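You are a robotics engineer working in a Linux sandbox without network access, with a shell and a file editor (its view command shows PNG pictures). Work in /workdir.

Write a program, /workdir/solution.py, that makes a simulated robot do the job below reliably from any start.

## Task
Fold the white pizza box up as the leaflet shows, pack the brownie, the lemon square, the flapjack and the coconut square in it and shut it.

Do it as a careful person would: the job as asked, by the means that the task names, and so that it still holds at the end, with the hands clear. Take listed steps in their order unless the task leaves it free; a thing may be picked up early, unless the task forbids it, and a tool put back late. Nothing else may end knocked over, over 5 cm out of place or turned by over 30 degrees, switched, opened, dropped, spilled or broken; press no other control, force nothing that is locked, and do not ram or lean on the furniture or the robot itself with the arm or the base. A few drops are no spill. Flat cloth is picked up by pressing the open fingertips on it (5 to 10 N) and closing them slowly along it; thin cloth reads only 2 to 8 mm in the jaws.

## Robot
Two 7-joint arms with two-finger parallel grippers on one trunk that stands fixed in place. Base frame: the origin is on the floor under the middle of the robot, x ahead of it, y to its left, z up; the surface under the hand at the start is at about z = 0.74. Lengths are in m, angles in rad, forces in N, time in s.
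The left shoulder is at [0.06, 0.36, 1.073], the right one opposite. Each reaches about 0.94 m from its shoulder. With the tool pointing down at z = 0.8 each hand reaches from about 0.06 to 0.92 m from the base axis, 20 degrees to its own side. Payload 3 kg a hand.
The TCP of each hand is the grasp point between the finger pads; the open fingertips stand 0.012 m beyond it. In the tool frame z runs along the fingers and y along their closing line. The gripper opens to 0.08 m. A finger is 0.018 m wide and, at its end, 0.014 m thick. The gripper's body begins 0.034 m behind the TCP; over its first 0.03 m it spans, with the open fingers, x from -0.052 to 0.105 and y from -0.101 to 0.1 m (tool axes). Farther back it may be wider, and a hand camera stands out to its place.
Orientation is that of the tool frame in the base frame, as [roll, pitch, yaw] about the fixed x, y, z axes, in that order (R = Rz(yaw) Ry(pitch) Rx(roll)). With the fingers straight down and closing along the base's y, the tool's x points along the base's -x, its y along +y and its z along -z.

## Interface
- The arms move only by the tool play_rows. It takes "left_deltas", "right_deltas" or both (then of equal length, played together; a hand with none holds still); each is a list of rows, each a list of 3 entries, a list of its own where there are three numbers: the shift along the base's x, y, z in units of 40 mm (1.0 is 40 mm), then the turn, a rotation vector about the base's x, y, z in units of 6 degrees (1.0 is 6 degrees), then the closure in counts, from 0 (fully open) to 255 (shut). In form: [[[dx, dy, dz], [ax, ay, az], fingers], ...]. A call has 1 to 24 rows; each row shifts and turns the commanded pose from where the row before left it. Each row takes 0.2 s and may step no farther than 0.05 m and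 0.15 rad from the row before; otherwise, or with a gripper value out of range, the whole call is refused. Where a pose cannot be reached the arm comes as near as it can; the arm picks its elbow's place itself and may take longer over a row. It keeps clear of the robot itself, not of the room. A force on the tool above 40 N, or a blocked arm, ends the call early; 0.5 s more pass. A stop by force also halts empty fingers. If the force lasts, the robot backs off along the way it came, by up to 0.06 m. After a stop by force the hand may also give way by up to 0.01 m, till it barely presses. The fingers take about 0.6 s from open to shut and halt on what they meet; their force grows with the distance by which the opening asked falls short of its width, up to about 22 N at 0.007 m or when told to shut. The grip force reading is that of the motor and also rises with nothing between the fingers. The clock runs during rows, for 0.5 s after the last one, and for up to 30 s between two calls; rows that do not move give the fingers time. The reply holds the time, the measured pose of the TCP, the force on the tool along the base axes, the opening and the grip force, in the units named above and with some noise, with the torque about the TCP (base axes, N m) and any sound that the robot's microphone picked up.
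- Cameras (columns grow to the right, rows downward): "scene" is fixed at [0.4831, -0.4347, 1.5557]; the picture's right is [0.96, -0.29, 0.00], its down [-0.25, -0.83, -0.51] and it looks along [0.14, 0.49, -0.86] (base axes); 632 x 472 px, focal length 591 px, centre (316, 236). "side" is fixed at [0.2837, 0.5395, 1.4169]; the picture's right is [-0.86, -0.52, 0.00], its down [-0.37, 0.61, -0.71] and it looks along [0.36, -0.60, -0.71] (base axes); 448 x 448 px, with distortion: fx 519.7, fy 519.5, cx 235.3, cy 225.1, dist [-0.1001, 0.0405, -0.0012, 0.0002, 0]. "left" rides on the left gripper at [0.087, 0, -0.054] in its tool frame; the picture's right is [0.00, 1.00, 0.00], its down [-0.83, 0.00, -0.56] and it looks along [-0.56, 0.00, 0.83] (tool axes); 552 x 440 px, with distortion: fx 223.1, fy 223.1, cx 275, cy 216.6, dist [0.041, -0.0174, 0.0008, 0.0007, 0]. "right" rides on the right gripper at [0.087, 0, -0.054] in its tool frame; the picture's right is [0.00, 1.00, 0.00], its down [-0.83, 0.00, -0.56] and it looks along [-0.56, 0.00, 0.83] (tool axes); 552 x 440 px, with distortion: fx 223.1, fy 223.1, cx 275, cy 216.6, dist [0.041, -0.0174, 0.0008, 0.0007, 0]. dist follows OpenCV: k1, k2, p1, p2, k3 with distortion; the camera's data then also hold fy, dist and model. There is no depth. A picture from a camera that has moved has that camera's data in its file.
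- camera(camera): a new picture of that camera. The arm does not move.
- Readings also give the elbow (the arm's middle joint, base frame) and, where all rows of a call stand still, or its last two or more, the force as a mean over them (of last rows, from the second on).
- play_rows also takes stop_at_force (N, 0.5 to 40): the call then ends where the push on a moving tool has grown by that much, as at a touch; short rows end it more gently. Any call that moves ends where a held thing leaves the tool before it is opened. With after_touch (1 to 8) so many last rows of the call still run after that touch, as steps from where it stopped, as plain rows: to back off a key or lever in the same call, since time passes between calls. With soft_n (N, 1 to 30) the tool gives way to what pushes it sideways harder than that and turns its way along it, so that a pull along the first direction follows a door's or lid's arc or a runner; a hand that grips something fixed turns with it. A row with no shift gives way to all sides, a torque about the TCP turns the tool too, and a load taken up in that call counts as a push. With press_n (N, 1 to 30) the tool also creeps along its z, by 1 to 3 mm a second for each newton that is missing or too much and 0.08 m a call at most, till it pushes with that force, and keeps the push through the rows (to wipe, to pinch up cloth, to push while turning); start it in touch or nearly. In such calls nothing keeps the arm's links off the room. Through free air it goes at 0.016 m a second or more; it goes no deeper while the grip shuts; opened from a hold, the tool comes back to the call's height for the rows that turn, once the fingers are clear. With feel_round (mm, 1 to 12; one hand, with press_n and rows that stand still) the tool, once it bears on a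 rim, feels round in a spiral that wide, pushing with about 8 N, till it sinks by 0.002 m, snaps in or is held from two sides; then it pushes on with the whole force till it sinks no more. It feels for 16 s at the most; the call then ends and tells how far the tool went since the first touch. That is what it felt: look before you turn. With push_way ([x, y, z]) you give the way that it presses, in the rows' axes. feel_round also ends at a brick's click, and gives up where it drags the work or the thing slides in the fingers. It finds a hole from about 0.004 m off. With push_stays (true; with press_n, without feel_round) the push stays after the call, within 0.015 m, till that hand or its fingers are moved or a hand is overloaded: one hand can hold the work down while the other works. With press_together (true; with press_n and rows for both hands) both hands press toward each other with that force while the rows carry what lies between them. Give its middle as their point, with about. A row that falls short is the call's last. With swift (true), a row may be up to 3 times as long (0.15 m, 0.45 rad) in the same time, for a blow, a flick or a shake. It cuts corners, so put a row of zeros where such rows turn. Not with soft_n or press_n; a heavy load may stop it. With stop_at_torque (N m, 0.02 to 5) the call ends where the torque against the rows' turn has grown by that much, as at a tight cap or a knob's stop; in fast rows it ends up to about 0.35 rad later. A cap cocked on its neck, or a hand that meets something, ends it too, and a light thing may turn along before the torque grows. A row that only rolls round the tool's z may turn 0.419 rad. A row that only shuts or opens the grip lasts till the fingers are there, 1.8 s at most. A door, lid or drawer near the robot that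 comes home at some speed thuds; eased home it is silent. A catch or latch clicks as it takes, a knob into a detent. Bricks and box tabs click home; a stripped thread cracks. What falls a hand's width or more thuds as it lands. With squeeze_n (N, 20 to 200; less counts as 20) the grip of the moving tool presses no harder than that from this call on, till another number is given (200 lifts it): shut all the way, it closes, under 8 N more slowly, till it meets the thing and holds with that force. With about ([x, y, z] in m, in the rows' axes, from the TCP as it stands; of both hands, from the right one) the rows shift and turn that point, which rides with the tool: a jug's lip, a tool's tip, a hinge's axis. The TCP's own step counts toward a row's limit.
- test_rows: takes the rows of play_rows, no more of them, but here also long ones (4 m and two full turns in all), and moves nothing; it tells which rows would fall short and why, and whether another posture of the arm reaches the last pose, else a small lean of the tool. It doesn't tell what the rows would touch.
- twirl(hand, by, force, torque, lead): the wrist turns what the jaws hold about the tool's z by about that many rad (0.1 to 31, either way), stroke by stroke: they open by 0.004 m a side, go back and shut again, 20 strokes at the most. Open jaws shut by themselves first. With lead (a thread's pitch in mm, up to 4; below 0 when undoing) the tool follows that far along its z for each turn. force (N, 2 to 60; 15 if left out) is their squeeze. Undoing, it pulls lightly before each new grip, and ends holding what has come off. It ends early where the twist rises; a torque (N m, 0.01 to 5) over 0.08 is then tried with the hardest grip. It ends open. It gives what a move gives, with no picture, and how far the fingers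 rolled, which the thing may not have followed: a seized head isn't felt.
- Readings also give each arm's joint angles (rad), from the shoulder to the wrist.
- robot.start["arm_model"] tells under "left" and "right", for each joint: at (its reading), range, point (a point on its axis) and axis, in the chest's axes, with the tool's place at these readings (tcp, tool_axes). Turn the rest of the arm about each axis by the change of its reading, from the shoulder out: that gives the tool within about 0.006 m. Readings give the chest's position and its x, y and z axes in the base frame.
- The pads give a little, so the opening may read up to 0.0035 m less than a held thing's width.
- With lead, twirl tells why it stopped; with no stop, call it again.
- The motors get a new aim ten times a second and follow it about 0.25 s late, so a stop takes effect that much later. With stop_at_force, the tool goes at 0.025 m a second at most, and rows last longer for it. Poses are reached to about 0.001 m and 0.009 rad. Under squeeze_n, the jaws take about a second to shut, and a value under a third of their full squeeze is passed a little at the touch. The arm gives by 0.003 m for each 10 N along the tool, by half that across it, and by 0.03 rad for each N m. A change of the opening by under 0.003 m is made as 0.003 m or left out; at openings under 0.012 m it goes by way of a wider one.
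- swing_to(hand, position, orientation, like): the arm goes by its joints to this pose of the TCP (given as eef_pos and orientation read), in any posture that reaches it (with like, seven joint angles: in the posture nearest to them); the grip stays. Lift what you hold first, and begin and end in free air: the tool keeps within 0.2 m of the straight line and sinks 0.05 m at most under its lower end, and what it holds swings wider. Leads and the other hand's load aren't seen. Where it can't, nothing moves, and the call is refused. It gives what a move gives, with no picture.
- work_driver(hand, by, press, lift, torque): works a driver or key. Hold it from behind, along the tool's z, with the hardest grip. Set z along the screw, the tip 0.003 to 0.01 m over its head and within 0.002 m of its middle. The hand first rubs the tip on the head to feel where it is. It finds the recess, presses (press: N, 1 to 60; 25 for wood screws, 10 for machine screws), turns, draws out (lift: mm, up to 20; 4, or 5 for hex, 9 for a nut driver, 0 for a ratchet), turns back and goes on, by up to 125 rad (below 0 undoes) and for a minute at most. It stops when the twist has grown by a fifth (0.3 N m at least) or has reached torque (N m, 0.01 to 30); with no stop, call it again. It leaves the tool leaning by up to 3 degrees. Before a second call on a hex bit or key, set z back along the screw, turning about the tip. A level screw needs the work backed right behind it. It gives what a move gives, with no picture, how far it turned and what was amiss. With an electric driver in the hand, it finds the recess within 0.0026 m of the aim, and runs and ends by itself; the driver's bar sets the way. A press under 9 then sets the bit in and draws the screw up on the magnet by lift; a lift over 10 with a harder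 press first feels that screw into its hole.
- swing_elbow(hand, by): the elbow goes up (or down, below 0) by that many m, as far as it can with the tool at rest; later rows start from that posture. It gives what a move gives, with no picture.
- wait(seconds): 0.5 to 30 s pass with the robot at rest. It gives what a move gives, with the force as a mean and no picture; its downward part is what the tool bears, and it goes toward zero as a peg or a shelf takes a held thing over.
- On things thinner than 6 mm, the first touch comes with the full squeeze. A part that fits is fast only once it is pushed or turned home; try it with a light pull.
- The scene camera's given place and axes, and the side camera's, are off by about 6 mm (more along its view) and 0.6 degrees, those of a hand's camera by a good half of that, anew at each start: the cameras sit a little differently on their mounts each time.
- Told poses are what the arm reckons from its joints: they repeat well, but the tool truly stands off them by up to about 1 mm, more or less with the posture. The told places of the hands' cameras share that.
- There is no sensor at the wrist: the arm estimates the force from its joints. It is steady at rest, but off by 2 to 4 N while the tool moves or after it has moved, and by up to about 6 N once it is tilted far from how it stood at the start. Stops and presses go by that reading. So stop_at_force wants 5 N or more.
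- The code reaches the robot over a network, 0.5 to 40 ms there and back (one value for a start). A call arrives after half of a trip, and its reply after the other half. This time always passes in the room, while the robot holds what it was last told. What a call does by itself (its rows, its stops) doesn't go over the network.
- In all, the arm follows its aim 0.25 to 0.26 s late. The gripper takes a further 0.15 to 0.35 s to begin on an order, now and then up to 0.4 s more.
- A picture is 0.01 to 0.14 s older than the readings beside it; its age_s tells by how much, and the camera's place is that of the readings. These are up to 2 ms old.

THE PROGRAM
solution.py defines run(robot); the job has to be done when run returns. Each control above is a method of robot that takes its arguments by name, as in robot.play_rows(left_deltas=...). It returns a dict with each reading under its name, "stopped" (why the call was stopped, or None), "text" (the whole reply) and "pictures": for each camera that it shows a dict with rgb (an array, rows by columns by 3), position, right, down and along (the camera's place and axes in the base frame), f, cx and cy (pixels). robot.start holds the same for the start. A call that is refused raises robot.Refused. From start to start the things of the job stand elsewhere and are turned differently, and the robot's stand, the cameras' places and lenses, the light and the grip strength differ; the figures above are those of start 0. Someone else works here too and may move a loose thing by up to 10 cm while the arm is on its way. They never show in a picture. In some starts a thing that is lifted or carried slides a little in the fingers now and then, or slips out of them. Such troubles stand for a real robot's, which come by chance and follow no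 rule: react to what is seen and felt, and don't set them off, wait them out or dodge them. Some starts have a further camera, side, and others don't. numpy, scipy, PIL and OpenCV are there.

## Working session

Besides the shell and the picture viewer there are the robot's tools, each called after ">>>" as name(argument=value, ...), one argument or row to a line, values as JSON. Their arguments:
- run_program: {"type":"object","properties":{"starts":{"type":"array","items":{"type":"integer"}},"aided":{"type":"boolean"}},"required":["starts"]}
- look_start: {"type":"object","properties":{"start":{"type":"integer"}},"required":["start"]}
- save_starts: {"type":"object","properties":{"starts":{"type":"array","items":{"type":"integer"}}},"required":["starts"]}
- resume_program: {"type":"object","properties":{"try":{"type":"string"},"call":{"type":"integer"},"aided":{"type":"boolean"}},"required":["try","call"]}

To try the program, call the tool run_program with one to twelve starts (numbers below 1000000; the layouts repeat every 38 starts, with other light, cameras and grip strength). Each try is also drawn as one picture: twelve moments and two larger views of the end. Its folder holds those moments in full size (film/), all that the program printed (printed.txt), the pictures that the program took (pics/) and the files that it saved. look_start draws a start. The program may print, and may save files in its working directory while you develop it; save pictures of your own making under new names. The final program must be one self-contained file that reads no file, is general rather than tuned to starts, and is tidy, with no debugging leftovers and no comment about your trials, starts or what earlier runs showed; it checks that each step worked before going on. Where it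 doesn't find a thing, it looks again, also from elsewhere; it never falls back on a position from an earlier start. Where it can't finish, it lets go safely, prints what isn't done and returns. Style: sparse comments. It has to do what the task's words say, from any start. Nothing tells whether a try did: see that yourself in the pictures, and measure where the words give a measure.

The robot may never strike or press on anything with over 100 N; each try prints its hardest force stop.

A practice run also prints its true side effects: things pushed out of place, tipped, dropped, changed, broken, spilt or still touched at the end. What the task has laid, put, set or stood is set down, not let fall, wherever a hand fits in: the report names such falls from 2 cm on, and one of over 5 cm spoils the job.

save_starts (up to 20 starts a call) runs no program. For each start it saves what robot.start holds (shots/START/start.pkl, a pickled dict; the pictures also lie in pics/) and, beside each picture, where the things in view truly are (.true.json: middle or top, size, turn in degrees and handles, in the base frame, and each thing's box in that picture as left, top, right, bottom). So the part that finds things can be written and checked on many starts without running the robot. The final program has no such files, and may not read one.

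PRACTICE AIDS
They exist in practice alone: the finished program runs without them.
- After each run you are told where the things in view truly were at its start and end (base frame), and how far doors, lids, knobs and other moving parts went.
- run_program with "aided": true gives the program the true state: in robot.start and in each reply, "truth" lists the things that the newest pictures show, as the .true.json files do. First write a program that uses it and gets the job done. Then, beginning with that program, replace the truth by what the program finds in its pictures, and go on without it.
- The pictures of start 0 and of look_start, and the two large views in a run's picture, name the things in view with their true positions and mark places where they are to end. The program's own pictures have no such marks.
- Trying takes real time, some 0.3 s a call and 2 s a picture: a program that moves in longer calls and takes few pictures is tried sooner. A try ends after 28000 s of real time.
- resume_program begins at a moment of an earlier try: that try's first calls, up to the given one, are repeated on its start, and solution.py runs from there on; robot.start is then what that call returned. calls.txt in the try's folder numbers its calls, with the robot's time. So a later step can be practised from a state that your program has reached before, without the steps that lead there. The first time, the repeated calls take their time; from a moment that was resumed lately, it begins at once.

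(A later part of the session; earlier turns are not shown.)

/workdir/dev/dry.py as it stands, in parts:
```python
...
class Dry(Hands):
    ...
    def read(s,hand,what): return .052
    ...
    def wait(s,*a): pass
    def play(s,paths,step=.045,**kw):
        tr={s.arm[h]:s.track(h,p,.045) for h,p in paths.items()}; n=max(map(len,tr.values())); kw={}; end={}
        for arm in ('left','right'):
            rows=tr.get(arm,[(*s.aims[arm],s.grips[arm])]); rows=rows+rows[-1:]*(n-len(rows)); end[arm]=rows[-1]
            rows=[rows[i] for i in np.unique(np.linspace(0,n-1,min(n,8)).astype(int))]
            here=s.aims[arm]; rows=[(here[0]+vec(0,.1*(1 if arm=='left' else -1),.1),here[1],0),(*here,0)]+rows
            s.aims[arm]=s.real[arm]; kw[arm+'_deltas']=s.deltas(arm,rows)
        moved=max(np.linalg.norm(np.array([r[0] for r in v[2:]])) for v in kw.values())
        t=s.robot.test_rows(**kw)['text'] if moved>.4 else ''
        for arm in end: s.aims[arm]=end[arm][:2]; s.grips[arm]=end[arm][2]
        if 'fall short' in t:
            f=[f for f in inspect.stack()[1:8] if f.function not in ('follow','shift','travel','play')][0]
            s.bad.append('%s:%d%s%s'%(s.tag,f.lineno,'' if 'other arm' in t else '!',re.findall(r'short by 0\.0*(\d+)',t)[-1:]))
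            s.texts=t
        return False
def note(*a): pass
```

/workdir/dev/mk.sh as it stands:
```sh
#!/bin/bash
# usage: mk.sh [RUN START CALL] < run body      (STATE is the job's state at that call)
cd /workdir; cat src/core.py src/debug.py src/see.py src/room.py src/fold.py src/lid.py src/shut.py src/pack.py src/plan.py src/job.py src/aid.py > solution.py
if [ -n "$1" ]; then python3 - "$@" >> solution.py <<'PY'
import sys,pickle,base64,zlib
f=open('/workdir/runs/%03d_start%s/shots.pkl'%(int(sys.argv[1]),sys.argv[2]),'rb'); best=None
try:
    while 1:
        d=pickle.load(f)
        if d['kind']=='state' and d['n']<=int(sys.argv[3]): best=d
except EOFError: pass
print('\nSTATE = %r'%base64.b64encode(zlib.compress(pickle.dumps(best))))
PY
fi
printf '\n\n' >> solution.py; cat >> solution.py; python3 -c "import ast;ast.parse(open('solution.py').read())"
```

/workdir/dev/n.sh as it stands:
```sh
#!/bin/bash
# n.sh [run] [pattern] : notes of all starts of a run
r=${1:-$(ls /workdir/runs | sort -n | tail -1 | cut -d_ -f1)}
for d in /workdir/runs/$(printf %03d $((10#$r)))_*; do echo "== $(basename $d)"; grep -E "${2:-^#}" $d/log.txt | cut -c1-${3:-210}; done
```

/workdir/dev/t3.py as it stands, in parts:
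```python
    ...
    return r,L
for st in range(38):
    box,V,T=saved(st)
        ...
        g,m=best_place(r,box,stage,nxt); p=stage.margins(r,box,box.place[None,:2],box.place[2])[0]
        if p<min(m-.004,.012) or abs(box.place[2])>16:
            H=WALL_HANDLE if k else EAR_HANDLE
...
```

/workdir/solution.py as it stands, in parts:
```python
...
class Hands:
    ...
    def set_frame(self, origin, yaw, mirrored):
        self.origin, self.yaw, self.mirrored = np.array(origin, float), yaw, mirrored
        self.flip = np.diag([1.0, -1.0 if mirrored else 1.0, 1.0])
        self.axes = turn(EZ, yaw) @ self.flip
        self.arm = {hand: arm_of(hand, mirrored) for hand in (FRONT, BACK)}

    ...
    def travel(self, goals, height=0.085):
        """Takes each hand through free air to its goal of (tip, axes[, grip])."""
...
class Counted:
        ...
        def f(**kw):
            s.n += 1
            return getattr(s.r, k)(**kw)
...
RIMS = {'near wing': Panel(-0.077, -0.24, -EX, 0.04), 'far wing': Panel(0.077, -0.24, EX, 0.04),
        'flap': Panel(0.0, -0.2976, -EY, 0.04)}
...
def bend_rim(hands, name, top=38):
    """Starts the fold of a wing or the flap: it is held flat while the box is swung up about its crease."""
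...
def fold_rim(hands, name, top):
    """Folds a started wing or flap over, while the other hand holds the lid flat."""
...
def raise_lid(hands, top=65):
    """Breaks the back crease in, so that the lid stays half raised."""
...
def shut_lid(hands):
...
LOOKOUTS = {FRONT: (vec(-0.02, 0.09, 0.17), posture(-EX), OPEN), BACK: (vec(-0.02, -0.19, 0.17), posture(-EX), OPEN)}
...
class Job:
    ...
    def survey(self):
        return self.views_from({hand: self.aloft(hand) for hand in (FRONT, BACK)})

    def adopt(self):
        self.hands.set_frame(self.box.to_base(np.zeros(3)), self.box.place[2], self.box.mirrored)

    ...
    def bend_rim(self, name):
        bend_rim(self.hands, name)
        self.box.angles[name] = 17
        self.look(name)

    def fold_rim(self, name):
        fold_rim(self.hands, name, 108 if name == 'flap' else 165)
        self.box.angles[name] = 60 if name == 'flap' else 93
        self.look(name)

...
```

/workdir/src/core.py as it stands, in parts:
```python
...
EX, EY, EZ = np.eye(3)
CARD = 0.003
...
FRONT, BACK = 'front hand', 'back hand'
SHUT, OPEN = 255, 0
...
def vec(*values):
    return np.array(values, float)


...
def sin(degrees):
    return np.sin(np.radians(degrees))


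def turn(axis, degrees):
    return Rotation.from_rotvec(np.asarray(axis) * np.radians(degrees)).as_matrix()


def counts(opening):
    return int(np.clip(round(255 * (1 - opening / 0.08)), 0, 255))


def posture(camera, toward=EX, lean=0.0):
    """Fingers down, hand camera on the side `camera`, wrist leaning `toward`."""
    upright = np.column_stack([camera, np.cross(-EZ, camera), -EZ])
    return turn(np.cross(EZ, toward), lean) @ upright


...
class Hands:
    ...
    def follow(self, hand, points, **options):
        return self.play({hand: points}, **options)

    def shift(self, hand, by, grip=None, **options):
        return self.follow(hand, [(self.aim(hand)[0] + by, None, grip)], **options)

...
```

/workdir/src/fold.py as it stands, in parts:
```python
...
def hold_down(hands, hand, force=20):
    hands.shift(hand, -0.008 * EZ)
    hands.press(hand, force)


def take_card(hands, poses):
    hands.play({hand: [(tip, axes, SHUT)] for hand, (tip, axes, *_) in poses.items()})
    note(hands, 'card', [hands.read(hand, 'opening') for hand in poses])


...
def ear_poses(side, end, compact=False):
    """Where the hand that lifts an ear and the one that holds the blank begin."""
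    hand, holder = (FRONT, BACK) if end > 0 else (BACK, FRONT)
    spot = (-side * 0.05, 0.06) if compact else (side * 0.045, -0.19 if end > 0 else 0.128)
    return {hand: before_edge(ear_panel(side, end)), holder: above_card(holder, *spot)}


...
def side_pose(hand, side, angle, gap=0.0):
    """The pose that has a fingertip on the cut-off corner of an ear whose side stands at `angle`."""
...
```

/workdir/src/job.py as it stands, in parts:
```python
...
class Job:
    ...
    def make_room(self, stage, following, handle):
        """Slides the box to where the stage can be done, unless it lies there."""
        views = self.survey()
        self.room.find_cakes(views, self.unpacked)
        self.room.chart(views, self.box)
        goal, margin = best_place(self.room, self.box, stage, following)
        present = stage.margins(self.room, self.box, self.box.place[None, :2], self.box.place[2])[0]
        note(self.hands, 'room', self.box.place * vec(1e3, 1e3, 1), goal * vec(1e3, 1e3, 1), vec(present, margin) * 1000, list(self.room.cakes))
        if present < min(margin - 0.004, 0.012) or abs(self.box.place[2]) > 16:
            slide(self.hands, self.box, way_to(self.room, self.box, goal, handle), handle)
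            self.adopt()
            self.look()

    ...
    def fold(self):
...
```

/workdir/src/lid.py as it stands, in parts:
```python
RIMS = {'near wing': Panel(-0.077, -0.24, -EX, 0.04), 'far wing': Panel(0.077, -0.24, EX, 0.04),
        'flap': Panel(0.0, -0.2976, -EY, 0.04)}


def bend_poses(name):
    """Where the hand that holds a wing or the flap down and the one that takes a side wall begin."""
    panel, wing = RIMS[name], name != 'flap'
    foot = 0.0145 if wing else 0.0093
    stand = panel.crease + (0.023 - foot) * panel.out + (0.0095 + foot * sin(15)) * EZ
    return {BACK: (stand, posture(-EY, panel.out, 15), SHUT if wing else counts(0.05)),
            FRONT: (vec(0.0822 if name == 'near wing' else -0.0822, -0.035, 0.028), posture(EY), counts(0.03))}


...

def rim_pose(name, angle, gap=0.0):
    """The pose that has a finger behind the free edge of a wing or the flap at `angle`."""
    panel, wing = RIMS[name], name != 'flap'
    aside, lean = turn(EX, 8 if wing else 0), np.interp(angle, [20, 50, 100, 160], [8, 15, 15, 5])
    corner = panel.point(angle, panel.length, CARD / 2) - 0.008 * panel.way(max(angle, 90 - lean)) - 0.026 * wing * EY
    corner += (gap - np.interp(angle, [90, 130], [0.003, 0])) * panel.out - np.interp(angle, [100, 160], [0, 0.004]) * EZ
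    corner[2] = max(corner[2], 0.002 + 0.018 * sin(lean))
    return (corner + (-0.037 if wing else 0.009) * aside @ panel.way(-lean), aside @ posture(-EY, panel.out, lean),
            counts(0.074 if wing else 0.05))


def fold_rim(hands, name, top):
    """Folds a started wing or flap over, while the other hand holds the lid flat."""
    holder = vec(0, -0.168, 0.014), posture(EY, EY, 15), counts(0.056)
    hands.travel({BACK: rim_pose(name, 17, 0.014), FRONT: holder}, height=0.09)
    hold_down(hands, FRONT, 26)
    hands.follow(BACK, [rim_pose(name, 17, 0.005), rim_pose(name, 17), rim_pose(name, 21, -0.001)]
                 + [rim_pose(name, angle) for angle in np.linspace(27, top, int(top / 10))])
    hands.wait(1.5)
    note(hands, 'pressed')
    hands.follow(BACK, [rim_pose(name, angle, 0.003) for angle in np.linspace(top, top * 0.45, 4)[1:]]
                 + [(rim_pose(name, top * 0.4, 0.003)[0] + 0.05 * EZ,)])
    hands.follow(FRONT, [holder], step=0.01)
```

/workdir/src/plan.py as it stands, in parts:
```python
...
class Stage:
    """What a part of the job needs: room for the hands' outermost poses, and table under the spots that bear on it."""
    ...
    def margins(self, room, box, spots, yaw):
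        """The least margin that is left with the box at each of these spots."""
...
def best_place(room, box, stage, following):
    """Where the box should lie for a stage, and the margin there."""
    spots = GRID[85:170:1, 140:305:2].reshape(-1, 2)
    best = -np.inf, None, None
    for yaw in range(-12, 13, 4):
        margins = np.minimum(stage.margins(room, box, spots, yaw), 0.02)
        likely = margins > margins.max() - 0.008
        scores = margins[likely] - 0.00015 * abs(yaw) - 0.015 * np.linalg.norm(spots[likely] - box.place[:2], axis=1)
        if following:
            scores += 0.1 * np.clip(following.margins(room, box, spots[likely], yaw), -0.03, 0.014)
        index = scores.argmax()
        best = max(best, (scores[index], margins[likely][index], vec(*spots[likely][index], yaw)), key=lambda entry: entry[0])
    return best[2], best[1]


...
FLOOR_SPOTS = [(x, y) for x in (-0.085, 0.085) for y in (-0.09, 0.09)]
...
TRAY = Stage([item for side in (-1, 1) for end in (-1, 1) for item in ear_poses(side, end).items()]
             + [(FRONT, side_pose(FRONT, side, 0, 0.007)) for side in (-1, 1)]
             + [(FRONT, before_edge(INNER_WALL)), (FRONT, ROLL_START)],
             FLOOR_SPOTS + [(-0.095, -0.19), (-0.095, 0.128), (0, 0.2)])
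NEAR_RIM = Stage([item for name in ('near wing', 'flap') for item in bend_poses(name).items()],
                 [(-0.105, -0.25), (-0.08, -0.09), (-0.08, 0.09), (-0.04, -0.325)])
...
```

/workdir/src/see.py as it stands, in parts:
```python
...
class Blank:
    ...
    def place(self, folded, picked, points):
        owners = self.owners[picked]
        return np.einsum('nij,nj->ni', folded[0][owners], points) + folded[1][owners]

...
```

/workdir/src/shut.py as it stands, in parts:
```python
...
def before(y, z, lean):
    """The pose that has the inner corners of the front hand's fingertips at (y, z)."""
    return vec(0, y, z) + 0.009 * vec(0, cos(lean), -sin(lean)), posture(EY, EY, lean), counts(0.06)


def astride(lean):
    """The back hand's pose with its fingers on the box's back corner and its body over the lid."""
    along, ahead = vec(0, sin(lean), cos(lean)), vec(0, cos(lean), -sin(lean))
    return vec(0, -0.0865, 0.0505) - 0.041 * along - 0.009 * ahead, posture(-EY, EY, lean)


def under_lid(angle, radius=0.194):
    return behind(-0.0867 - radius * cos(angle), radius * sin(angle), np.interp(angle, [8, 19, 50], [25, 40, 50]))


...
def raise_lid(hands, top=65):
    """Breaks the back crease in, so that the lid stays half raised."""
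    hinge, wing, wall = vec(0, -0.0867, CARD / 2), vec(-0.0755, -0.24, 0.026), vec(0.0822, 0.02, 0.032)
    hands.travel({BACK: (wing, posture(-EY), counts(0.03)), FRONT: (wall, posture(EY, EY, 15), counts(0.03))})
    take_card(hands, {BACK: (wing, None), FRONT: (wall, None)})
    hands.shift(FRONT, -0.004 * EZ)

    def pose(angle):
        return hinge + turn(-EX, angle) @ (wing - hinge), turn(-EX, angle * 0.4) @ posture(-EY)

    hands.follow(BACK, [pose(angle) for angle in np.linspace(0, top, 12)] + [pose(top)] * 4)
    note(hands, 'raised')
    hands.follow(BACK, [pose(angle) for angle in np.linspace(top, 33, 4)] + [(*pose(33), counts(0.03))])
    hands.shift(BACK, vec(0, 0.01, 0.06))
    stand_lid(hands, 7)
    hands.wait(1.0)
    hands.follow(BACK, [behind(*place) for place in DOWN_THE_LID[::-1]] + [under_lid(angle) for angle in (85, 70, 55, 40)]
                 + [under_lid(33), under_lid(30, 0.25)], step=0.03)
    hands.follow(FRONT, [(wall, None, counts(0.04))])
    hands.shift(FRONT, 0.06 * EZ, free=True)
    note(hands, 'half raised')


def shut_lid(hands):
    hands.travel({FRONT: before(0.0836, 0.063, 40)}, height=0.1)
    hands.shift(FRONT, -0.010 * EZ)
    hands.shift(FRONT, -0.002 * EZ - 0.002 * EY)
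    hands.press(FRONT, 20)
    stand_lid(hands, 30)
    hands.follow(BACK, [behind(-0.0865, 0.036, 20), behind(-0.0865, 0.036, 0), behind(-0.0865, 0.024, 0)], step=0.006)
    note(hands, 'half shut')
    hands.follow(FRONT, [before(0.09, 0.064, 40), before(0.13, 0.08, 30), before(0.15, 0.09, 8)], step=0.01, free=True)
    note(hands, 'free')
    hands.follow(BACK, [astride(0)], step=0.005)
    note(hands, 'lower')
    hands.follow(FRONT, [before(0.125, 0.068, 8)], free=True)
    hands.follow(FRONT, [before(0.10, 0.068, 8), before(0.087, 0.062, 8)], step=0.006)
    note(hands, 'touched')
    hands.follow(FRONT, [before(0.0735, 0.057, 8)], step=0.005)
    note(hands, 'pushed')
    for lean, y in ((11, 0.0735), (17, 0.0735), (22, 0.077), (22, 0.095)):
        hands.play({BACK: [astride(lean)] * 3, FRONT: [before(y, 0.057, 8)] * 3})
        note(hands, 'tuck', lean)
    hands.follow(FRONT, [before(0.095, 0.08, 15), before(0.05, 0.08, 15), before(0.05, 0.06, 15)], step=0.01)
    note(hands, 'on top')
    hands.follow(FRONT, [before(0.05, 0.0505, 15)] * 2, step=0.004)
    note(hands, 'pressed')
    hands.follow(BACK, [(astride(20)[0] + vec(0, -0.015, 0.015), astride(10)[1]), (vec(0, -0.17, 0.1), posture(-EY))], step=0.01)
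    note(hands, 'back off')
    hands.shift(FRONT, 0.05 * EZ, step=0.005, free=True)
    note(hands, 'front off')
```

>>> run_program(
  starts=[0],
  aided=true,
)

```text
start 0: the program ran to its end; ended at 26 s after 2271 calls; force stops 0; side effects: none; picture: runs/054_start0/film.png
truly, at the start (base frame, m): white pizza box middle [0.602, 0.075, 0.741], turned 169.0 degrees; brownie middle [0.801, 0.123, 0.759], turned -92.0 degrees; white pizza box inside top [0.602, 0.073, 0.743], turned 169.0 degrees; lemon square middle [0.801, 0.041, 0.759], turned -88.0 degrees; flapjack middle [0.801, -0.041, 0.759], turned -93.0 degrees; coconut square middle [0.801, -0.123, 0.759], turned -89.0 degrees; white pizza box lid flap middle [0.542, -0.236, 0.741], turned to 0.0 degrees (shut 90.0, open 0.0); purple lolly stick middle [0.638, 0.327, 0.797], turned -90.0 degrees; blue lolly stick middle [0.563, 0.327, 0.797], turned -90.0 degrees; white pizza box lid middle [0.561, -0.137, 0.741], turned to 0.0 degrees (shut 90.0, open 0.0); white pizza box right lid wing middle [0.466, -0.122, 0.741], turned to 0.0 degrees (shut 90.0, open 0.0); green lolly stick middle [0.713, 0.327, 0.797], turned -90.0 degrees; yellow lolly stick middle [0.638, 0.403, 0.797], turned -90.0 degrees; orange lolly stick middle [0.563, 0.403, 0.797], turned -90.0 degrees; red lolly stick middle [0.713, 0.403, 0.797], turned -90.0 degrees; stick holder middle [0.638, 0.365, 0.769], turned -90.0 degrees
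truly, at the end (base frame, m): white pizza box middle [0.602, 0.075, 0.741], turned 169.0 degrees; brownie middle [0.801, 0.123, 0.759], turned -92.0 degrees; white pizza box inside top [0.602, 0.073, 0.743], turned 169.0 degrees; lemon square middle [0.801, 0.041, 0.759], turned -88.0 degrees; flapjack middle [0.801, -0.041, 0.759], turned -93.0 degrees; coconut square middle [0.801, -0.123, 0.759], turned -89.0 degrees; blue lolly stick middle [0.563, 0.327, 0.797], turned -90.0 degrees; purple lolly stick middle [0.638, 0.327, 0.797], turned -90.0 degrees; green lolly stick middle [0.713, 0.327, 0.797], turned -90.0 degrees; orange lolly stick middle [0.563, 0.403, 0.797], turned -90.0 degrees; yellow lolly stick middle [0.638, 0.403, 0.797], turned -90.0 degrees; red lolly stick middle [0.713, 0.403, 0.797], turned -90.0 degrees; stick holder middle [0.638, 0.365, 0.769], turned -90.0 degrees; white pizza box inner wall middle [0.633, 0.237, 0.741], turned to 0.0 degrees (shut 90.0, open 0.0); white pizza box lid flap middle [0.542, -0.236, 0.741], turned to 0.0 degrees (shut 90.0, open 0.0); white pizza box wall top middle [0.628, 0.211, 0.741], turned to -0.0 degrees (shut 90.0, open 0.0)
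truly, parts that move: white pizza box lid flap turns from 90 (shut) to 0 (open) degrees: 0 at the start, 0 to 0 on the way, 0 at the end; white pizza box lid turns from 90 (shut) to 0 (open) degrees: 0 at the start, 0 to 0 on the way, 0 at the end; white pizza box right lid wing turns from 90 (shut) to 0 (open) degrees: 0 at the start, 0 to 0 on the way, 0 at the end; white pizza box inner wall turns from 90 (shut) to 0 (open) degrees: 0 at the start, 0 to 0 on the way, 0 at the end; white pizza box wall top turns from 90 (shut) to 0 (open) degrees: -0 at the start, -0 to -0 on the way, -0 at the end
```

```bash
cd /workdir; dev/n.sh 54 '^#' 400 | tr -d "'[]"
```

```text
== 054_start0
# (0.55, -0.13, -8, False) bend far wing:900!4 bend flap:9005 bend flap:9036 fold near wing:925!5
# (0.55, -0.13, -4, False) bend flap:9001 bend flap:9031 fold near wing:92518
# (0.55, -0.13, 0, False) bend flap:90015 fold near wing:92517
# (0.55, -0.13, 8, False) near front ear:78738 bend flap:90022 bend flap:90316 fold near wing:92515
# (0.55, 0.07, -8, False) raise:9761
# (0.55, 0.07, -4, False) raise:9766
# (0.55, 0.07, 0, False) raise:9763
# (0.55, 0.07, 8, False)
# (0.64, -0.03, -8, False) bend far wing:900!1 bend far wing:903!46
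# (0.64, -0.03, -4, False) bend far wing:900!9 bend far wing:903!42
# (0.64, -0.03, 0, False) bend far wing:900!7 bend far wing:903!34
# (0.64, -0.03, 8, False) bend far wing:900!4 bend far wing:903!12
# (0.62, -0.12, -8, False) tray:813!2 tray:805!45 tray:806!6 bend near wing:889!22 bend near wing:900!45 bend near wing:906!6 bend far wing:1402!45 bend far wing:900!8 bend far wing:903!3 fold near wing:92354 fold near wing:92525 fold near wing:92913 fold far wing:1402!11 fold far wing:923!38 fold far wing:925!13 fold far wing:929!13 
# (0.62, -0.12, -4, False) tray:813!9 tray:805!18 tray:806!36 bend near wing:889!21 bend near wing:900!43 bend near wing:906!6 bend far wing:1402!43 bend far wing:900!7 bend far wing:903!14 fold near wing:923!6 fold near wing:92531 fold near wing:929!23 fold far wing:1402!21 fold far wing:923!6 fold far wing:925!23 fold far wing:929!23
# (0.62, -0.12, 0, False) tray:805!2 tray:806!1 bend near wing:889!18 bend near wing:900!4 bend near wing:906!6 bend far wing:1402!4 bend far wing:900!7 bend far wing:903!127 bend flap:900!15 bend flap:903!27 fold near wing:923!14 fold near wing:925!32 fold near wing:929!32 fold far wing:1402!3 fold far wing:923!14 fold far wing:925!32
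# (0.62, -0.12, 8, False) near front ear:78726 bend near wing:889!14 bend near wing:900!33 bend near wing:906!3 bend far wing:1402!33 bend far wing:900!6 bend far wing:903!102 bend flap:900!36 bend flap:903!81 fold near wing:923!26 fold near wing:925!49 fold near wing:929!49 fold far wing:1402!49 fold far wing:923!26 fold far wing:925!49 
# (0.6, 0.07, -8, False) raise:9767
# (0.6, 0.07, -4, False) raise:9764
# (0.6, 0.07, 0, False)
# (0.6, 0.07, 8, False)
# (0.54, -0.2, -4, True) raise:9768 raise:97831 shut:100713 shut:101346
# (0.54, -0.2, 0, True) raise:97612 raise:97825 shut:100713 shut:100921 shut:101337
# (0.54, -0.2, 4, True) raise:97618 raise:97843 shut:100734 shut:100913 shut:101337
# (0.54, -0.2, 8, True) raise:97622 raise:97837 shut:100725 shut:100913 shut:101337
# (0.585, -0.155, -4, True) raise:97612 raise:97813 shut:101313
# (0.585, -0.155, 0, True) raise:97616 raise:97821 shut:101331
# (0.585, -0.155, 4, True) raise:9765 raise:97813 shut:101325
# (0.585, -0.155, 8, True) raise:9761 raise:97832 shut:100718 shut:101325
```

```bash
cd /workdir; sed -n '900p;903p;925p;976p;978p;1007p;1013p' solution.py | cut -c1-150; sed -i 's/            s.texts=t/            print("#   ",s.tag,f.lineno,n,re.sub(r"; another.*|No other.*","",t.replace("\\n"," "))[:330],file=LOG)/' dev/dry.py; dev/mk.sh <<EOF
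$(cat dev/dry.py)
@guarded
def run(j):
    j.adopt(); j.survey()
    for p,which in (((.585,-.155,0,True),('raise','shut')),((.55,-.13,0,False),('bend flap','fold near wing'))):
        h=Dry(j.hands); h.set_frame([p[0],p[1],.74],p[2],p[3])
        steps=[('bend '+n,lambda n=n:bend_rim(h,n)) for n in RIMS]+[('fold '+n,lambda n=n:fold_rim(h,n,108 if n=='flap' else 165)) for n in RIMS]+[('raise',lambda:raise_lid(h)),('shut',lambda:shut_lid(h))]
        for h.tag,f in steps:
            if h.tag in which: h.travel(LOOKOUTS,height=.17); f()
EOF
```

```text
        hands.follow(FRONT, [pose(angle) for angle in np.linspace(0, top, 11)])
        hands.follow(FRONT, [pose(angle) for angle in np.linspace(top, 18, 4)])
    hands.follow(BACK, [rim_pose(name, 17, 0.005), rim_pose(name, 17), rim_pose(name, 21, -0.001)]
    hands.follow(BACK, [pose(angle) for angle in np.linspace(0, top, 12)] + [pose(top)] * 4)
    hands.follow(BACK, [pose(angle) for angle in np.linspace(top, 33, 4)] + [(*pose(33), counts(0.03))])
        hands.play({BACK: [astride(lean)] * 3, FRONT: [before(y, 0.057, 8)] * 3})
    hands.follow(BACK, [(astride(20)[0] + vec(0, -0.015, 0.015), astride(10)[1]), (vec(0, -0.17, 0.1), posture(-EY))], step=0.01)
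```

>>> resume_program(
  try="053_start0",
  call=1,
  aided=true,
)

```text
start 0: the program ran to its end; ended at 3 s after 36 calls; force stops 0; side effects: none; picture: runs/055_start0/film.png
truly, at the start (base frame, m): white pizza box middle [0.602, 0.075, 0.741], turned 169.0 degrees; brownie middle [0.801, 0.123, 0.759], turned -92.0 degrees; white pizza box inside top [0.602, 0.073, 0.743], turned 169.0 degrees; lemon square middle [0.801, 0.041, 0.759], turned -88.0 degrees; flapjack middle [0.801, -0.041, 0.759], turned -93.0 degrees; coconut square middle [0.801, -0.123, 0.759], turned -89.0 degrees; white pizza box lid flap middle [0.542, -0.236, 0.741], turned to 0.0 degrees (shut 90.0, open 0.0); purple lolly stick middle [0.638, 0.327, 0.797], turned -90.0 degrees; blue lolly stick middle [0.563, 0.327, 0.797], turned -90.0 degrees; white pizza box lid middle [0.561, -0.137, 0.741], turned to 0.0 degrees (shut 90.0, open 0.0); white pizza box right lid wing middle [0.466, -0.122, 0.741], turned to 0.0 degrees (shut 90.0, open 0.0); green lolly stick middle [0.713, 0.327, 0.797], turned -90.0 degrees; yellow lolly stick middle [0.638, 0.403, 0.797], turned -90.0 degrees; orange lolly stick middle [0.563, 0.403, 0.797], turned -90.0 degrees; red lolly stick middle [0.713, 0.403, 0.797], turned -90.0 degrees; stick holder middle [0.638, 0.365, 0.769], turned -90.0 degrees
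truly, at the end (base frame, m): white pizza box middle [0.602, 0.075, 0.741], turned 169.0 degrees; brownie middle [0.801, 0.123, 0.759], turned -92.0 degrees; white pizza box inside top [0.602, 0.073, 0.743], turned 169.0 degrees; lemon square middle [0.801, 0.041, 0.759], turned -88.0 degrees; flapjack middle [0.801, -0.041, 0.759], turned -93.0 degrees; coconut square middle [0.801, -0.123, 0.759], turned -89.0 degrees; blue lolly stick middle [0.563, 0.327, 0.797], turned -90.0 degrees; purple lolly stick middle [0.638, 0.327, 0.797], turned -90.0 degrees; green lolly stick middle [0.713, 0.327, 0.797], turned -90.0 degrees; orange lolly stick middle [0.563, 0.403, 0.797], turned -90.0 degrees; yellow lolly stick middle [0.638, 0.403, 0.797], turned -90.0 degrees; red lolly stick middle [0.713, 0.403, 0.797], turned -90.0 degrees; stick holder middle [0.638, 0.365, 0.769], turned -90.0 degrees; white pizza box inner wall middle [0.633, 0.237, 0.741], turned to 0.0 degrees (shut 90.0, open 0.0); white pizza box lid flap middle [0.542, -0.236, 0.741], turned to 0.0 degrees (shut 90.0, open 0.0); white pizza box wall top middle [0.628, 0.211, 0.741], turned to -0.0 degrees (shut 90.0, open 0.0)
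truly, parts that move: white pizza box lid flap turns from 90 (shut) to 0 (open) degrees: 0 at the start, 0 to 0 on the way, 0 at the end; white pizza box lid turns from 90 (shut) to 0 (open) degrees: 0 at the start, 0 to 0 on the way, 0 at the end; white pizza box right lid wing turns from 90 (shut) to 0 (open) degrees: 0 at the start, 0 to 0 on the way, 0 at the end; white pizza box inner wall turns from 90 (shut) to 0 (open) degrees: 0 at the start, 0 to 0 on the way, 0 at the end; white pizza box wall top turns from 90 (shut) to 0 (open) degrees: -0 at the start, -0 to -0 on the way, -0 at the end
```

```bash
cd /workdir; dev/n.sh 55 '^#' 400
```

```text
== 055_start0
#    raise 976 16 left hand would fall short: row 9, 10 (row 9: the arm would meet the other arm; short by 0.016 m and 0.035 rad
#    raise 978 5 left hand would fall short: row 2, 3 (row 2: the arm would meet the other arm; short by 0.021 m and 0.0 rad
#    shut 1013 4 left hand would fall short: row 2 (row 2: the arm would meet the other arm; short by 0.028 m and 0.0 rad
#    bend flap 900 11 left hand would fall short: row 10 (row 10: the arm would meet the other arm; short by 0.015 m and 0.035 rad; no clear posture reaches the last pose from here; it does with the tool turned by [-0.192, -0.175, -0.052] rad about the base axes)
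#    fold near wing 925 19 right hand would fall short: row 9, 10 (row 9: the arm would meet the other arm; short by 0.017 m and 0.07 rad
```

```bash
cd /workdir; python3 - <<'EOF'
s=open('src/lid.py').read()
a=s.index('def bend_poses'); b=s.index('def rim_pose')
s=s[:a]+'''def swung(name, angle):
    """The pose of the hand that holds a side wall, with the box swung up about the crease of a wing or the flap."""
    panel, wing = RIMS[name], name != 'flap'
    grip = vec(0.0822 if name == 'near wing' else -0.0822, -0.035, 0.028)
    pivot = panel.crease + (0.006 * panel.out - CARD / 2 * EZ if wing else 0)
    axis = np.cross(EZ, panel.out)
    return pivot + turn(axis, angle) @ (grip - pivot), turn(axis, angle if wing else angle / 3) @ posture(EY)


def bend_poses(name):
    """Where the hand that holds a wing or the flap down and the one that takes a side wall begin."""
    panel, wing = RIMS[name], name != 'flap'
    foot = 0.0145 if wing else 0.0093
    stand = panel.crease + (0.023 - foot) * panel.out + (0.0095 + foot * sin(15)) * EZ
    return {BACK: (stand, posture(-EY, panel.out, 15), SHUT if wing else counts(0.05)), FRONT: (*swung(name, 0), counts(0.03))}


def bend_rim(hands, name):
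    """Starts the fold of a wing or the flap: it is held flat while the box is swung up about its crease."""
    hands.travel(bend_poses(name), height=0.09)
    hold_down(hands, BACK, 26)
    take_card(hands, {FRONT: swung(name, 0)})
    try:
        hands.follow(FRONT, [swung(name, angle) for angle in np.linspace(0, SWING, 11)])
        hands.wait(1.0)
        note(hands, 'bent')
        hands.follow(FRONT, [swung(name, angle) for angle in np.linspace(SWING, 18, 4)])
    finally:
        hands.shift(BACK, 0.04 * EZ, step=0.01)
        hands.follow(FRONT, [swung(name, angle) for angle in (13, 8, 4, 1, 0)] + [(*swung(name, 0), counts(0.04))])


'''+s[b:]
s=s.replace("""-EY, 0.04)}
""","""-EY, 0.04)}
SWING = 38
LID_HOLDER = vec(0, -0.168, 0.014), posture(EY, EY, 15), counts(0.056)
""",1)
s=s.replace("    holder = vec(0, -0.168, 0.014), posture(EY, EY, 15), counts(0.056)\n","").replace("FRONT: holder}","FRONT: LID_HOLDER}").replace("[holder]","[LID_HOLDER]")
s=s.replace("aside, lean = turn(EX, 8 if wing else 0), np.interp(angle, [20, 50, 100, 160], [8, 15, 15, 5])","aside = turn(EX, wing * np.interp(angle, [30, 100], [8, 15]))\n    lean = np.interp(angle, [20, 50, 100, 160], [8, 15, 15, 5])")
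open('src/lid.py','w').write(s)
s=open('src/shut.py').read()
s=s.replace("vec(0.0822, 0.02, 0.032)","vec(0.0822, 0.052, 0.032)").replace("angle * 0.4","angle / 3")
a=s.index("    hands.follow(FRONT, [before(0.095, 0.08, 15)")
s=s[:a]+'''    hands.follow(FRONT, [before(0.12, 0.09, 8)], step=0.02)
    hands.follow(BACK, [(astride(20)[0] + vec(0, -0.015, 0.015), astride(10)[1]), (vec(0, -0.17, 0.1), posture(-EY))], step=0.01)
    note(hands, 'back off')
'''
open('src/shut.py','w').write(s)
s=open('src/fold.py').read()
s=s.replace("-0.19 if end > 0 else 0.128","-0.205 if end > 0 else 0.128")
open('src/fold.py','w').write(s)
s=open('src/plan.py').read()
a=s.index("NEAR_RIM = ")
s=s[:a]+'''NEAR_RIM = Stage([item for name in ('near wing', 'flap') for item in (*bend_poses(name).items(), (FRONT, swung(name, SWING)))],
                 [(-0.105, -0.25), (-0.08, -0.09), (-0.08, 0.09), (-0.04, -0.325)])
FAR_RIM = Stage([*bend_poses('far wing').items(), (FRONT, swung('far wing', SWING)), (FRONT, LID_HOLDER),
                 *[(BACK, rim_pose(name, 17, 0.014)) for name in RIMS]], [(-0.05, -0.18), (-0.05, 0.09), (-0.05, -0.3)])
PACKING = Stage([(BACK, under_lid(7, 0.245)), (BACK, astride(22)), (FRONT, before(0.0836, 0.053, 40)), (FRONT, before(0.15, 0.09, 8)),
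                 (FRONT, (vec(0.11, 0.052, 0.028), posture(EY, EY, 15), counts(0.04)))], FLOOR_SPOTS + [(-0.06, -0.3)])
'''
s=s.replace("""+ [(FRONT, side_pose(FRONT, side, 0, 0.007)) for side in (-1, 1)]""","""+ [(FRONT, side_pose(FRONT, side, 0, 0.007)) for side in (-1, 1)] + [(BACK, side_pose(BACK, 1, 40, 0.007))]""")
s=s.replace("(-0.095, -0.19), (-0.095, 0.128)","(-0.095, -0.205), (-0.095, 0.128)")
s=s.replace("""        scores = margins[likely] - 0.00015 * abs(yaw) - 0.015 * np.linalg.norm(spots[likely] - box.place[:2], axis=1)
""","""        scores = margins[likely] - 0.00025 * abs(yaw) - 0.01 * np.linalg.norm(spots[likely] - box.place[:2], axis=1)
        scores -= 0.03 * np.maximum(np.abs(spots[likely, 1]) - 0.04, 0)
""").replace("range(-12, 13, 4)","range(-8, 9, 4)")
open('src/plan.py','w').write(s)
s=open('src/job.py').read().replace("abs(self.box.place[2]) > 16","abs(self.box.place[2] - goal[2]) > 5")
open('src/job.py','w').write(s)
EOF
sed -i 's/abs(box.place\[2\])>16/abs(box.place[2]-g[2])>5/; s/for st in range(38)/for st in (1,2,3,9,11,12,17,21,24,25,35)/' dev/t3.py; python3 dev/t3.py | tr -d '[]' | sed 's/  */ /g'; dev/mk.sh <<'EOF'
@guarded
def run(j):
    j.fold()
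EOF
```

```text
1 644 6 6 first 4 | 612 -118 8 12 w12 | 612 -38 0 20 w60 | 564 -62 0 20 w76 | 592 -94 0 20 w80
2 686 15 12 first 0 | 644 -14 0 8 w12 | 644 26 4 20 w65 | 620 26 0 19 w72 | 640 10 0 20 w88
3 629 -181 -8 first -5 | 612 -118 8 12 w12 | 612 -38 0 20 w39 | 564 -62 0 20 w68 | 592 -94 0 20 w80
9 596 -155 -23 first -8 | 556 -126 0 20 w8 | stay 12 | 548 -86 0 20 w89 | stay 16
11 609 -23 2 first -20 | 584 -158 0 20 w0 | stay 16 | 540 -198 0 20 w60 | stay 24
12 670 44 -6 first 0 | 612 -78 4 20 w8 | 612 -38 0 20 w52 | 580 -38 0 20 w68 | 592 -38 0 20 w96
17 642 58 7 first 0 | 612 -78 4 20 w12 | 612 -38 0 20 w56 | 584 -30 0 20 w76 | stay 12
21 559 -15 -3 first 25 | 552 -126 0 20 w36 | stay 12 | 504 90 0 19 w24 | 540 -94 0 20 w36
24 593 -75 -10 first 8 | 556 -126 0 20 w16 | stay 12 | 548 -86 0 20 w88 | stay 16
25 617 -68 13 first 12 | 612 -118 8 12 w16 | 612 -22 0 20 w54 | 564 -62 0 20 w60 | 592 -94 0 20 w80
35 567 127 -11 first 39 | 568 42 0 20 w44 | stay 28 | stay 73 | stay 39
2.566453218460083
```

>>> run_program(
  starts=[2,25,28],
  aided=true,
)

```text
start 2: the program ran to its end; ended at 25 s after 16 calls; force stops 0; side effects: bake box is still touched; bake box left side is still touched; picture: runs/056_start2/film.png
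truly, at the start (base frame, m): white pizza box middle [0.686, 0.015, 0.741], turned -168.0 degrees; brownie middle [0.896, 0.128, 0.759], turned -95.0 degrees; white pizza box inside top [0.687, 0.013, 0.743], turned -168.0 degrees; lemon square middle [0.89, 0.046, 0.759], turned -92.0 degrees; flapjack middle [0.885, -0.036, 0.759], turned -97.0 degrees; coconut square middle [0.879, -0.118, 0.759], turned -93.0 degrees; blue lolly stick middle [0.663, 0.327, 0.797], turned -90.0 degrees; white pizza box inner wall middle [0.653, 0.177, 0.741], turned to 0.0 degrees (shut 90.0, open 0.0); white pizza box right front ear middle [0.561, 0.104, 0.741], turned to -0.0 degrees (shut 90.0, open 0.0); white pizza box wall top middle [0.659, 0.15, 0.741], turned to -0.0 degrees (shut 90.0, open 0.0); purple lolly stick middle [0.738, 0.327, 0.797], turned -90.0 degrees; white pizza box front wall middle [0.664, 0.123, 0.741], turned to -0.0 degrees (shut 90.0, open 0.0); orange lolly stick middle [0.663, 0.403, 0.797], turned -90.0 degrees; white pizza box right back ear middle [0.605, -0.114, 0.741], turned to 0.0 degrees (shut 90.0, open 0.0); white pizza box right lid wing middle [0.637, -0.219, 0.741], turned to 0.0 degrees (shut 90.0, open 0.0); stick holder middle [0.738, 0.365, 0.769], turned -90.0 degrees
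truly, at the end (base frame, m): white pizza box middle [0.686, 0.015, 0.741], turned -169.0 degrees; brownie middle [0.896, 0.128, 0.759], turned -95.0 degrees; white pizza box inside top [0.687, 0.014, 0.743], turned -169.0 degrees; lemon square middle [0.89, 0.046, 0.759], turned -92.0 degrees; flapjack middle [0.885, -0.036, 0.759], turned -97.0 degrees; coconut square middle [0.879, -0.118, 0.759], turned -93.0 degrees; white pizza box front wall middle [0.665, 0.124, 0.741], turned to 0.0 degrees (shut 90.0, open 0.0); white pizza box left front ear middle [0.768, 0.146, 0.741], turned to 0.0 degrees (shut 90.0, open 0.0); white pizza box right side middle [0.583, -0.005, 0.741], turned to 0.0 degrees (shut 90.0, open 0.0); white pizza box left side middle [0.79, 0.036, 0.741], turned to 0.0 degrees (shut 90.0, open 0.0); white pizza box right back ear middle [0.598, -0.084, 0.768], turned to 94.9 degrees (shut 90.0, open 0.0); white pizza box wall top middle [0.659, 0.151, 0.742], turned to -0.0 degrees (shut 90.0, open 0.0); white pizza box inner wall middle [0.654, 0.177, 0.742], turned to -0.0 degrees (shut 90.0, open 0.0); white pizza box right front ear middle [0.561, 0.105, 0.742], turned to 0.1 degrees (shut 90.0, open 0.0); white pizza box back wall middle [0.708, -0.093, 0.742], turned to 0.0 degrees (shut 90.0, open 0.0); white pizza box left back ear middle [0.811, -0.072, 0.742], turned to 0.0 degrees (shut 90.0, open 0.0)
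truly, parts that move: white pizza box inner wall turns from 90 (shut) to 0 (open) degrees: 0 at the start, 0 to 0 on the way, -0 at the end; white pizza box right front ear turns from 90 (shut) to 0 (open) degrees: -0 at the start, -0 to 0.1 on the way, 0.1 at the end; white pizza box wall top turns from 90 (shut) to 0 (open) degrees: -0 at the start, -0 to -0 on the way, -0 at the end; white pizza box front wall turns from 90 (shut) to 0 (open) degrees: -0 at the start, -0 to -0 on the way, 0 at the end; white pizza box right back ear turns from 90 (shut) to 0 (open) degrees: 0 at the start, 0 to 167.3 on the way, 94.9 at the end; white pizza box right lid wing turns from 90 (shut) to 0 (open) degrees: 0 at the start, 0 to 0 on the way, -0 at the end; white pizza box lid flap turns from 90 (shut) to 0 (open) degrees: 0 at the start, 0 to 0 on the way, 0 at the end; white pizza box lid turns from 90 (shut) to 0 (open) degrees: 0 at the start, 0 to 0 on the way, -0 at the end
<run_path>.Trouble: right hand out of reach, approached as far as the arm can: row 3 (row 3: the arm would meet the other arm; short by 0.013 m and 0.

start 25: the program ran to its end; ended at 147 s after 84 calls; force stops 1, the hardest at 41 N; side effects: bake box inner is still touched; bake box left back ear is still touched; picture: runs/056_start25/film.png
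truly, at the start (base frame, m): white pizza box middle [0.617, -0.068, 0.742], turned -167.0 degrees; brownie middle [0.788, 0.06, 0.759], turned -83.0 degrees; white pizza box inside top [0.617, -0.069, 0.743], turned -167.0 degrees; lemon square middle [0.8, -0.021, 0.759], turned -79.0 degrees; flapjack middle [0.813, -0.102, 0.759], turned -84.0 degrees; coconut square middle [0.825, -0.183, 0.759], turned -81.0 degrees; blue lolly stick middle [0.613, 0.227, 0.797], turned -90.0 degrees; purple lolly stick middle [0.688, 0.227, 0.797], turned -90.0 degrees; white pizza box right lid wing middle [0.571, -0.303, 0.741], turned to 0.0 degrees (shut 90.0, open 0.0); orange lolly stick middle [0.613, 0.303, 0.797], turned -90.0 degrees; white pizza box inner wall middle [0.581, 0.094, 0.742], turned to 0.0 degrees (shut 90.0, open 0.0); white pizza box wall top middle [0.586, 0.067, 0.742], turned to 0.0 degrees (shut 90.0, open 0.0); white pizza box lid flap middle [0.686, -0.377, 0.741], turned to -0.0 degrees (shut 90.0, open 0.0); white pizza box lid middle [0.664, -0.279, 0.741], turned to 0.1 degrees (shut 90.0, open 0.0); white pizza box front wall middle [0.592, 0.041, 0.742], turned to 0.0 degrees (shut 90.0, open 0.0); yellow lolly stick middle [0.688, 0.303, 0.797], turned -90.0 degrees
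truly, at the end (base frame, m): white pizza box middle [0.619, -0.068, 0.741], turned -168.0 degrees; brownie middle [0.788, 0.06, 0.759], turned -83.0 degrees; white pizza box inside top [0.619, -0.069, 0.743], turned -168.0 degrees; lemon square middle [0.8, -0.021, 0.759], turned -79.0 degrees; flapjack middle [0.813, -0.102, 0.759], turned -84.0 degrees; coconut square middle [0.825, -0.183, 0.759], turned -81.0 degrees; white pizza box wall top middle [0.602, 0.014, 0.792], turned to 50.1 degrees (shut 90.0, open 0.0); white pizza box inner wall middle [0.607, -0.012, 0.795], turned to 37.5 degrees (shut 90.0, open 0.0); white pizza box front wall middle [0.601, 0.017, 0.766], turned to 90.6 degrees (shut 90.0, open 0.0); white pizza box left back ear middle [0.689, -0.136, 0.765], turned to 94.0 degrees (shut 90.0, open 0.0); white pizza box back wall middle [0.641, -0.176, 0.742], turned to 0.2 degrees (shut 90.0, open 0.0); white pizza box left front ear middle [0.653, 0.023, 0.766], turned to 93.6 degrees (shut 90.0, open 0.0); white pizza box right front ear middle [0.532, -0.025, 0.771], turned to 143.5 degrees (shut 90.0, open 0.0); white pizza box right back ear middle [0.556, -0.193, 0.765], turned to 9.9 degrees (shut 90.0, open 0.0); white pizza box left side middle [0.698, -0.051, 0.766], turned to 89.9 degrees (shut 90.0, open 0.0); white pizza box right side middle [0.529, -0.087, 0.763], turned to 64.8 degrees (shut 90.0, open 0.0)
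truly, parts that move: white pizza box right lid wing turns from 90 (shut) to 0 (open) degrees: 0 at the start, 0 to 0.3 on the way, 0.3 at the end; white pizza box inner wall turns from 90 (shut) to 0 (open) degrees: 0 at the start, 0 to 45.7 on the way, 37.5 at the end; white pizza box wall top turns from 90 (shut) to 0 (open) degrees: 0 at the start, 0 to 50.1 on the way, 50.1 at the end; white pizza box lid flap turns from 90 (shut) to 0 (open) degrees: -0 at the start, -0 to -0 on the way, 0 at the end; white pizza box lid turns from 90 (shut) to 0 (open) degrees: 0.1 at the start, 0 to 0.1 on the way, 0.1 at the end; white pizza box front wall turns from 90 (shut) to 0 (open) degrees: 0 at the start, -0.2 to 90.6 on the way, 90.6 at the end; white pizza box right back ear turns from 90 (shut) to 0 (open) degrees: -0 at the start, -0 to 9.9 on the way, 9.9 at the end; white pizza box left lid wing turns from 90 (shut) to 0 (open) degrees: 0 at the start, 0 to 0.3 on the way, 0.3 at the end
<run_path>.Trouble: stopped in row 11 (left hand): the force on the tool passed its limit at 41 N (the readings are from after the stop); the commande

start 28: the program ran to its end; ended at 25 s after 17 calls; force stops 0; side effects: bake box is still touched; bake box right side is still touched; picture: runs/056_start28/film.png
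truly, at the start (base frame, m): white pizza box middle [0.6, -0.016, 0.742], turned -6.0 degrees; brownie middle [0.791, 0.114, 0.759], turned -93.0 degrees; white pizza box inside top [0.601, -0.015, 0.743], turned -6.0 degrees; lemon square middle [0.789, 0.032, 0.759], turned -89.0 degrees; flapjack middle [0.787, -0.05, 0.759], turned -95.0 degrees; coconut square middle [0.785, -0.132, 0.759], turned -91.0 degrees; purple lolly stick middle [0.638, 0.327, 0.797], turned -90.0 degrees; blue lolly stick middle [0.563, 0.327, 0.797], turned -90.0 degrees; green lolly stick middle [0.713, 0.327, 0.797], turned -90.0 degrees; yellow lolly stick middle [0.638, 0.403, 0.797], turned -90.0 degrees; orange lolly stick middle [0.563, 0.403, 0.797], turned -90.0 degrees; stick holder middle [0.638, 0.365, 0.769], turned -90.0 degrees; red lolly stick middle [0.713, 0.403, 0.797], turned -90.0 degrees; white pizza box lid middle [0.625, 0.199, 0.744], turned to 1.1 degrees (shut 90.0, open 0.0); white pizza box lid flap middle [0.636, 0.299, 0.748], turned to 0.0 degrees (shut 90.0, open 0.0); white pizza box left lid wing middle [0.53, 0.212, 0.745], turned to -0.0 degrees (shut 90.0, open 0.0)
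truly, at the end (base frame, m): white pizza box middle [0.6, -0.017, 0.741], turned -6.0 degrees; brownie middle [0.791, 0.114, 0.759], turned -93.0 degrees; white pizza box inside top [0.6, -0.015, 0.743], turned -6.0 degrees; lemon square middle [0.789, 0.032, 0.759], turned -89.0 degrees; flapjack middle [0.787, -0.05, 0.759], turned -95.0 degrees; coconut square middle [0.785, -0.132, 0.759], turned -91.0 degrees; white pizza box front wall middle [0.589, -0.127, 0.742], turned to 0.3 degrees (shut 90.0, open 0.0); white pizza box right front ear middle [0.694, -0.14, 0.742], turned to 0.3 degrees (shut 90.0, open 0.0); white pizza box left side middle [0.495, -0.006, 0.741], turned to 0.0 degrees (shut 90.0, open 0.0); white pizza box right side middle [0.705, -0.028, 0.741], turned to 0.0 degrees (shut 90.0, open 0.0); white pizza box left back ear middle [0.504, 0.076, 0.768], turned to 92.9 degrees (shut 90.0, open 0.0); white pizza box wall top middle [0.586, -0.154, 0.742], turned to 0.1 degrees (shut 90.0, open 0.0); white pizza box inner wall middle [0.583, -0.181, 0.742], turned to 0.1 degrees (shut 90.0, open 0.0); white pizza box left front ear middle [0.484, -0.118, 0.742], turned to 0.2 degrees (shut 90.0, open 0.0); narrow platter middle [0.788, -0.009, 0.744], turned -91.0 degrees; white pizza box back wall middle [0.612, 0.093, 0.742], turned to 0.8 degrees (shut 90.0, open 0.0)
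truly, parts that move: white pizza box lid turns from 90 (shut) to 0 (open) degrees: 1.1 at the start, 1 to 1.1 on the way, 1 at the end; white pizza box lid flap turns from 90 (shut) to 0 (open) degrees: 0 at the start, 0 to 0 on the way, 0 at the end; white pizza box left lid wing turns from 90 (shut) to 0 (open) degrees: -0 at the start, -0 to -0 on the way, -0 at the end; white pizza box front wall turns from 90 (shut) to 0 (open) degrees: 0.3 at the start, 0.3 to 0.3 on the way, 0.3 at the end; white pizza box wall top turns from 90 (shut) to 0 (open) degrees: 0.1 at the start, 0.1 to 0.1 on the way, 0.1 at the end; white pizza box inner wall turns from 90 (shut) to 0 (open) degrees: 0.1 at the start, 0.1 to 0.1 on the way, 0.1 at the end; white pizza box right lid wing turns from 90 (shut) to 0 (open) degrees: -0 at the start, -0 to -0 on the way, -0 at the end; white pizza box back wall turns from 90 (shut) to 0 (open) degrees: 0.6 at the start, 0.6 to 0.8 on the way, 0.8 at the end
<run_path>.Trouble: left hand out of reach, approached as far as the arm can: row 3 (row 3: the arm would meet the other arm; short by 0.012 m and 0.0
```

```bash
cd /workdir; dev/n.sh 56 '^# .*(LOOK|BLANK|room|EXC|RESCUE|click)' 230
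```

```text
== 056_start2
# 9 BLANK 9s share 1.00 err [ 0.5  0.4 -0.4] {}
# EXC [('1369', 'run'), ('1289', 'fold'), ('1264', 'fold_ear'), ('787', 'fold_ear'), ('174', 'shift'), ('171', 'follow'), ('139', 'play')] <run_path>.Trouble: right hand out of reach, approached as far as the arm can: row 3 (row 3
== 056_start25
# 9 BLANK 9s share 1.00 err [ 0.1  1.2 -0.3] {}
# 19 LOOK ('near back ear',) 28s share 0.96 err [0.4 0.9 0.4] {}
# 22 room [616.4 -66.1  12.4] [ 592. -118.    0.] [1.7 8. ] ['brownie', 'lemon square', 'flapjack', 'coconut square'] box[-1 -1  2] -168 t0 bEN=10 
# 29 LOOK () 45s share 0.08 err [-10.7 -43.7 -13.8] {}
# RESCUE
# 40 LOOK ('far back ear',) 65s share 0.92 err [ 1.3  0.9 -0.3] {}
# 51 LOOK ('near front ear',) 84s share 0.94 err [ 0.7  1.2 -0.3] {}
# 61 LOOK ('far front ear',) 103s share 0.94 err [0.6 1.2 0.6] {}
# EXC [('1369', 'run'), ('1293', 'fold'), ('1270', 'make_tray'), ('850', 'roll_front'), ('171', 'follow'), ('147', 'play')] <run_path>.Trouble: stopped in row 11 (left hand): the force on the tool passed its limit at 41 N (the rea
== 056_start28
# 9 BLANK 8s share 1.00 err [ 0.6  0.  -0.5] {}
# EXC [('1369', 'run'), ('1289', 'fold'), ('1264', 'fold_ear'), ('787', 'fold_ear'), ('174', 'shift'), ('171', 'follow'), ('139', 'play')] <run_path>.Trouble: left hand out of reach, approached as far as the arm can: row 3 (row 3:
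```

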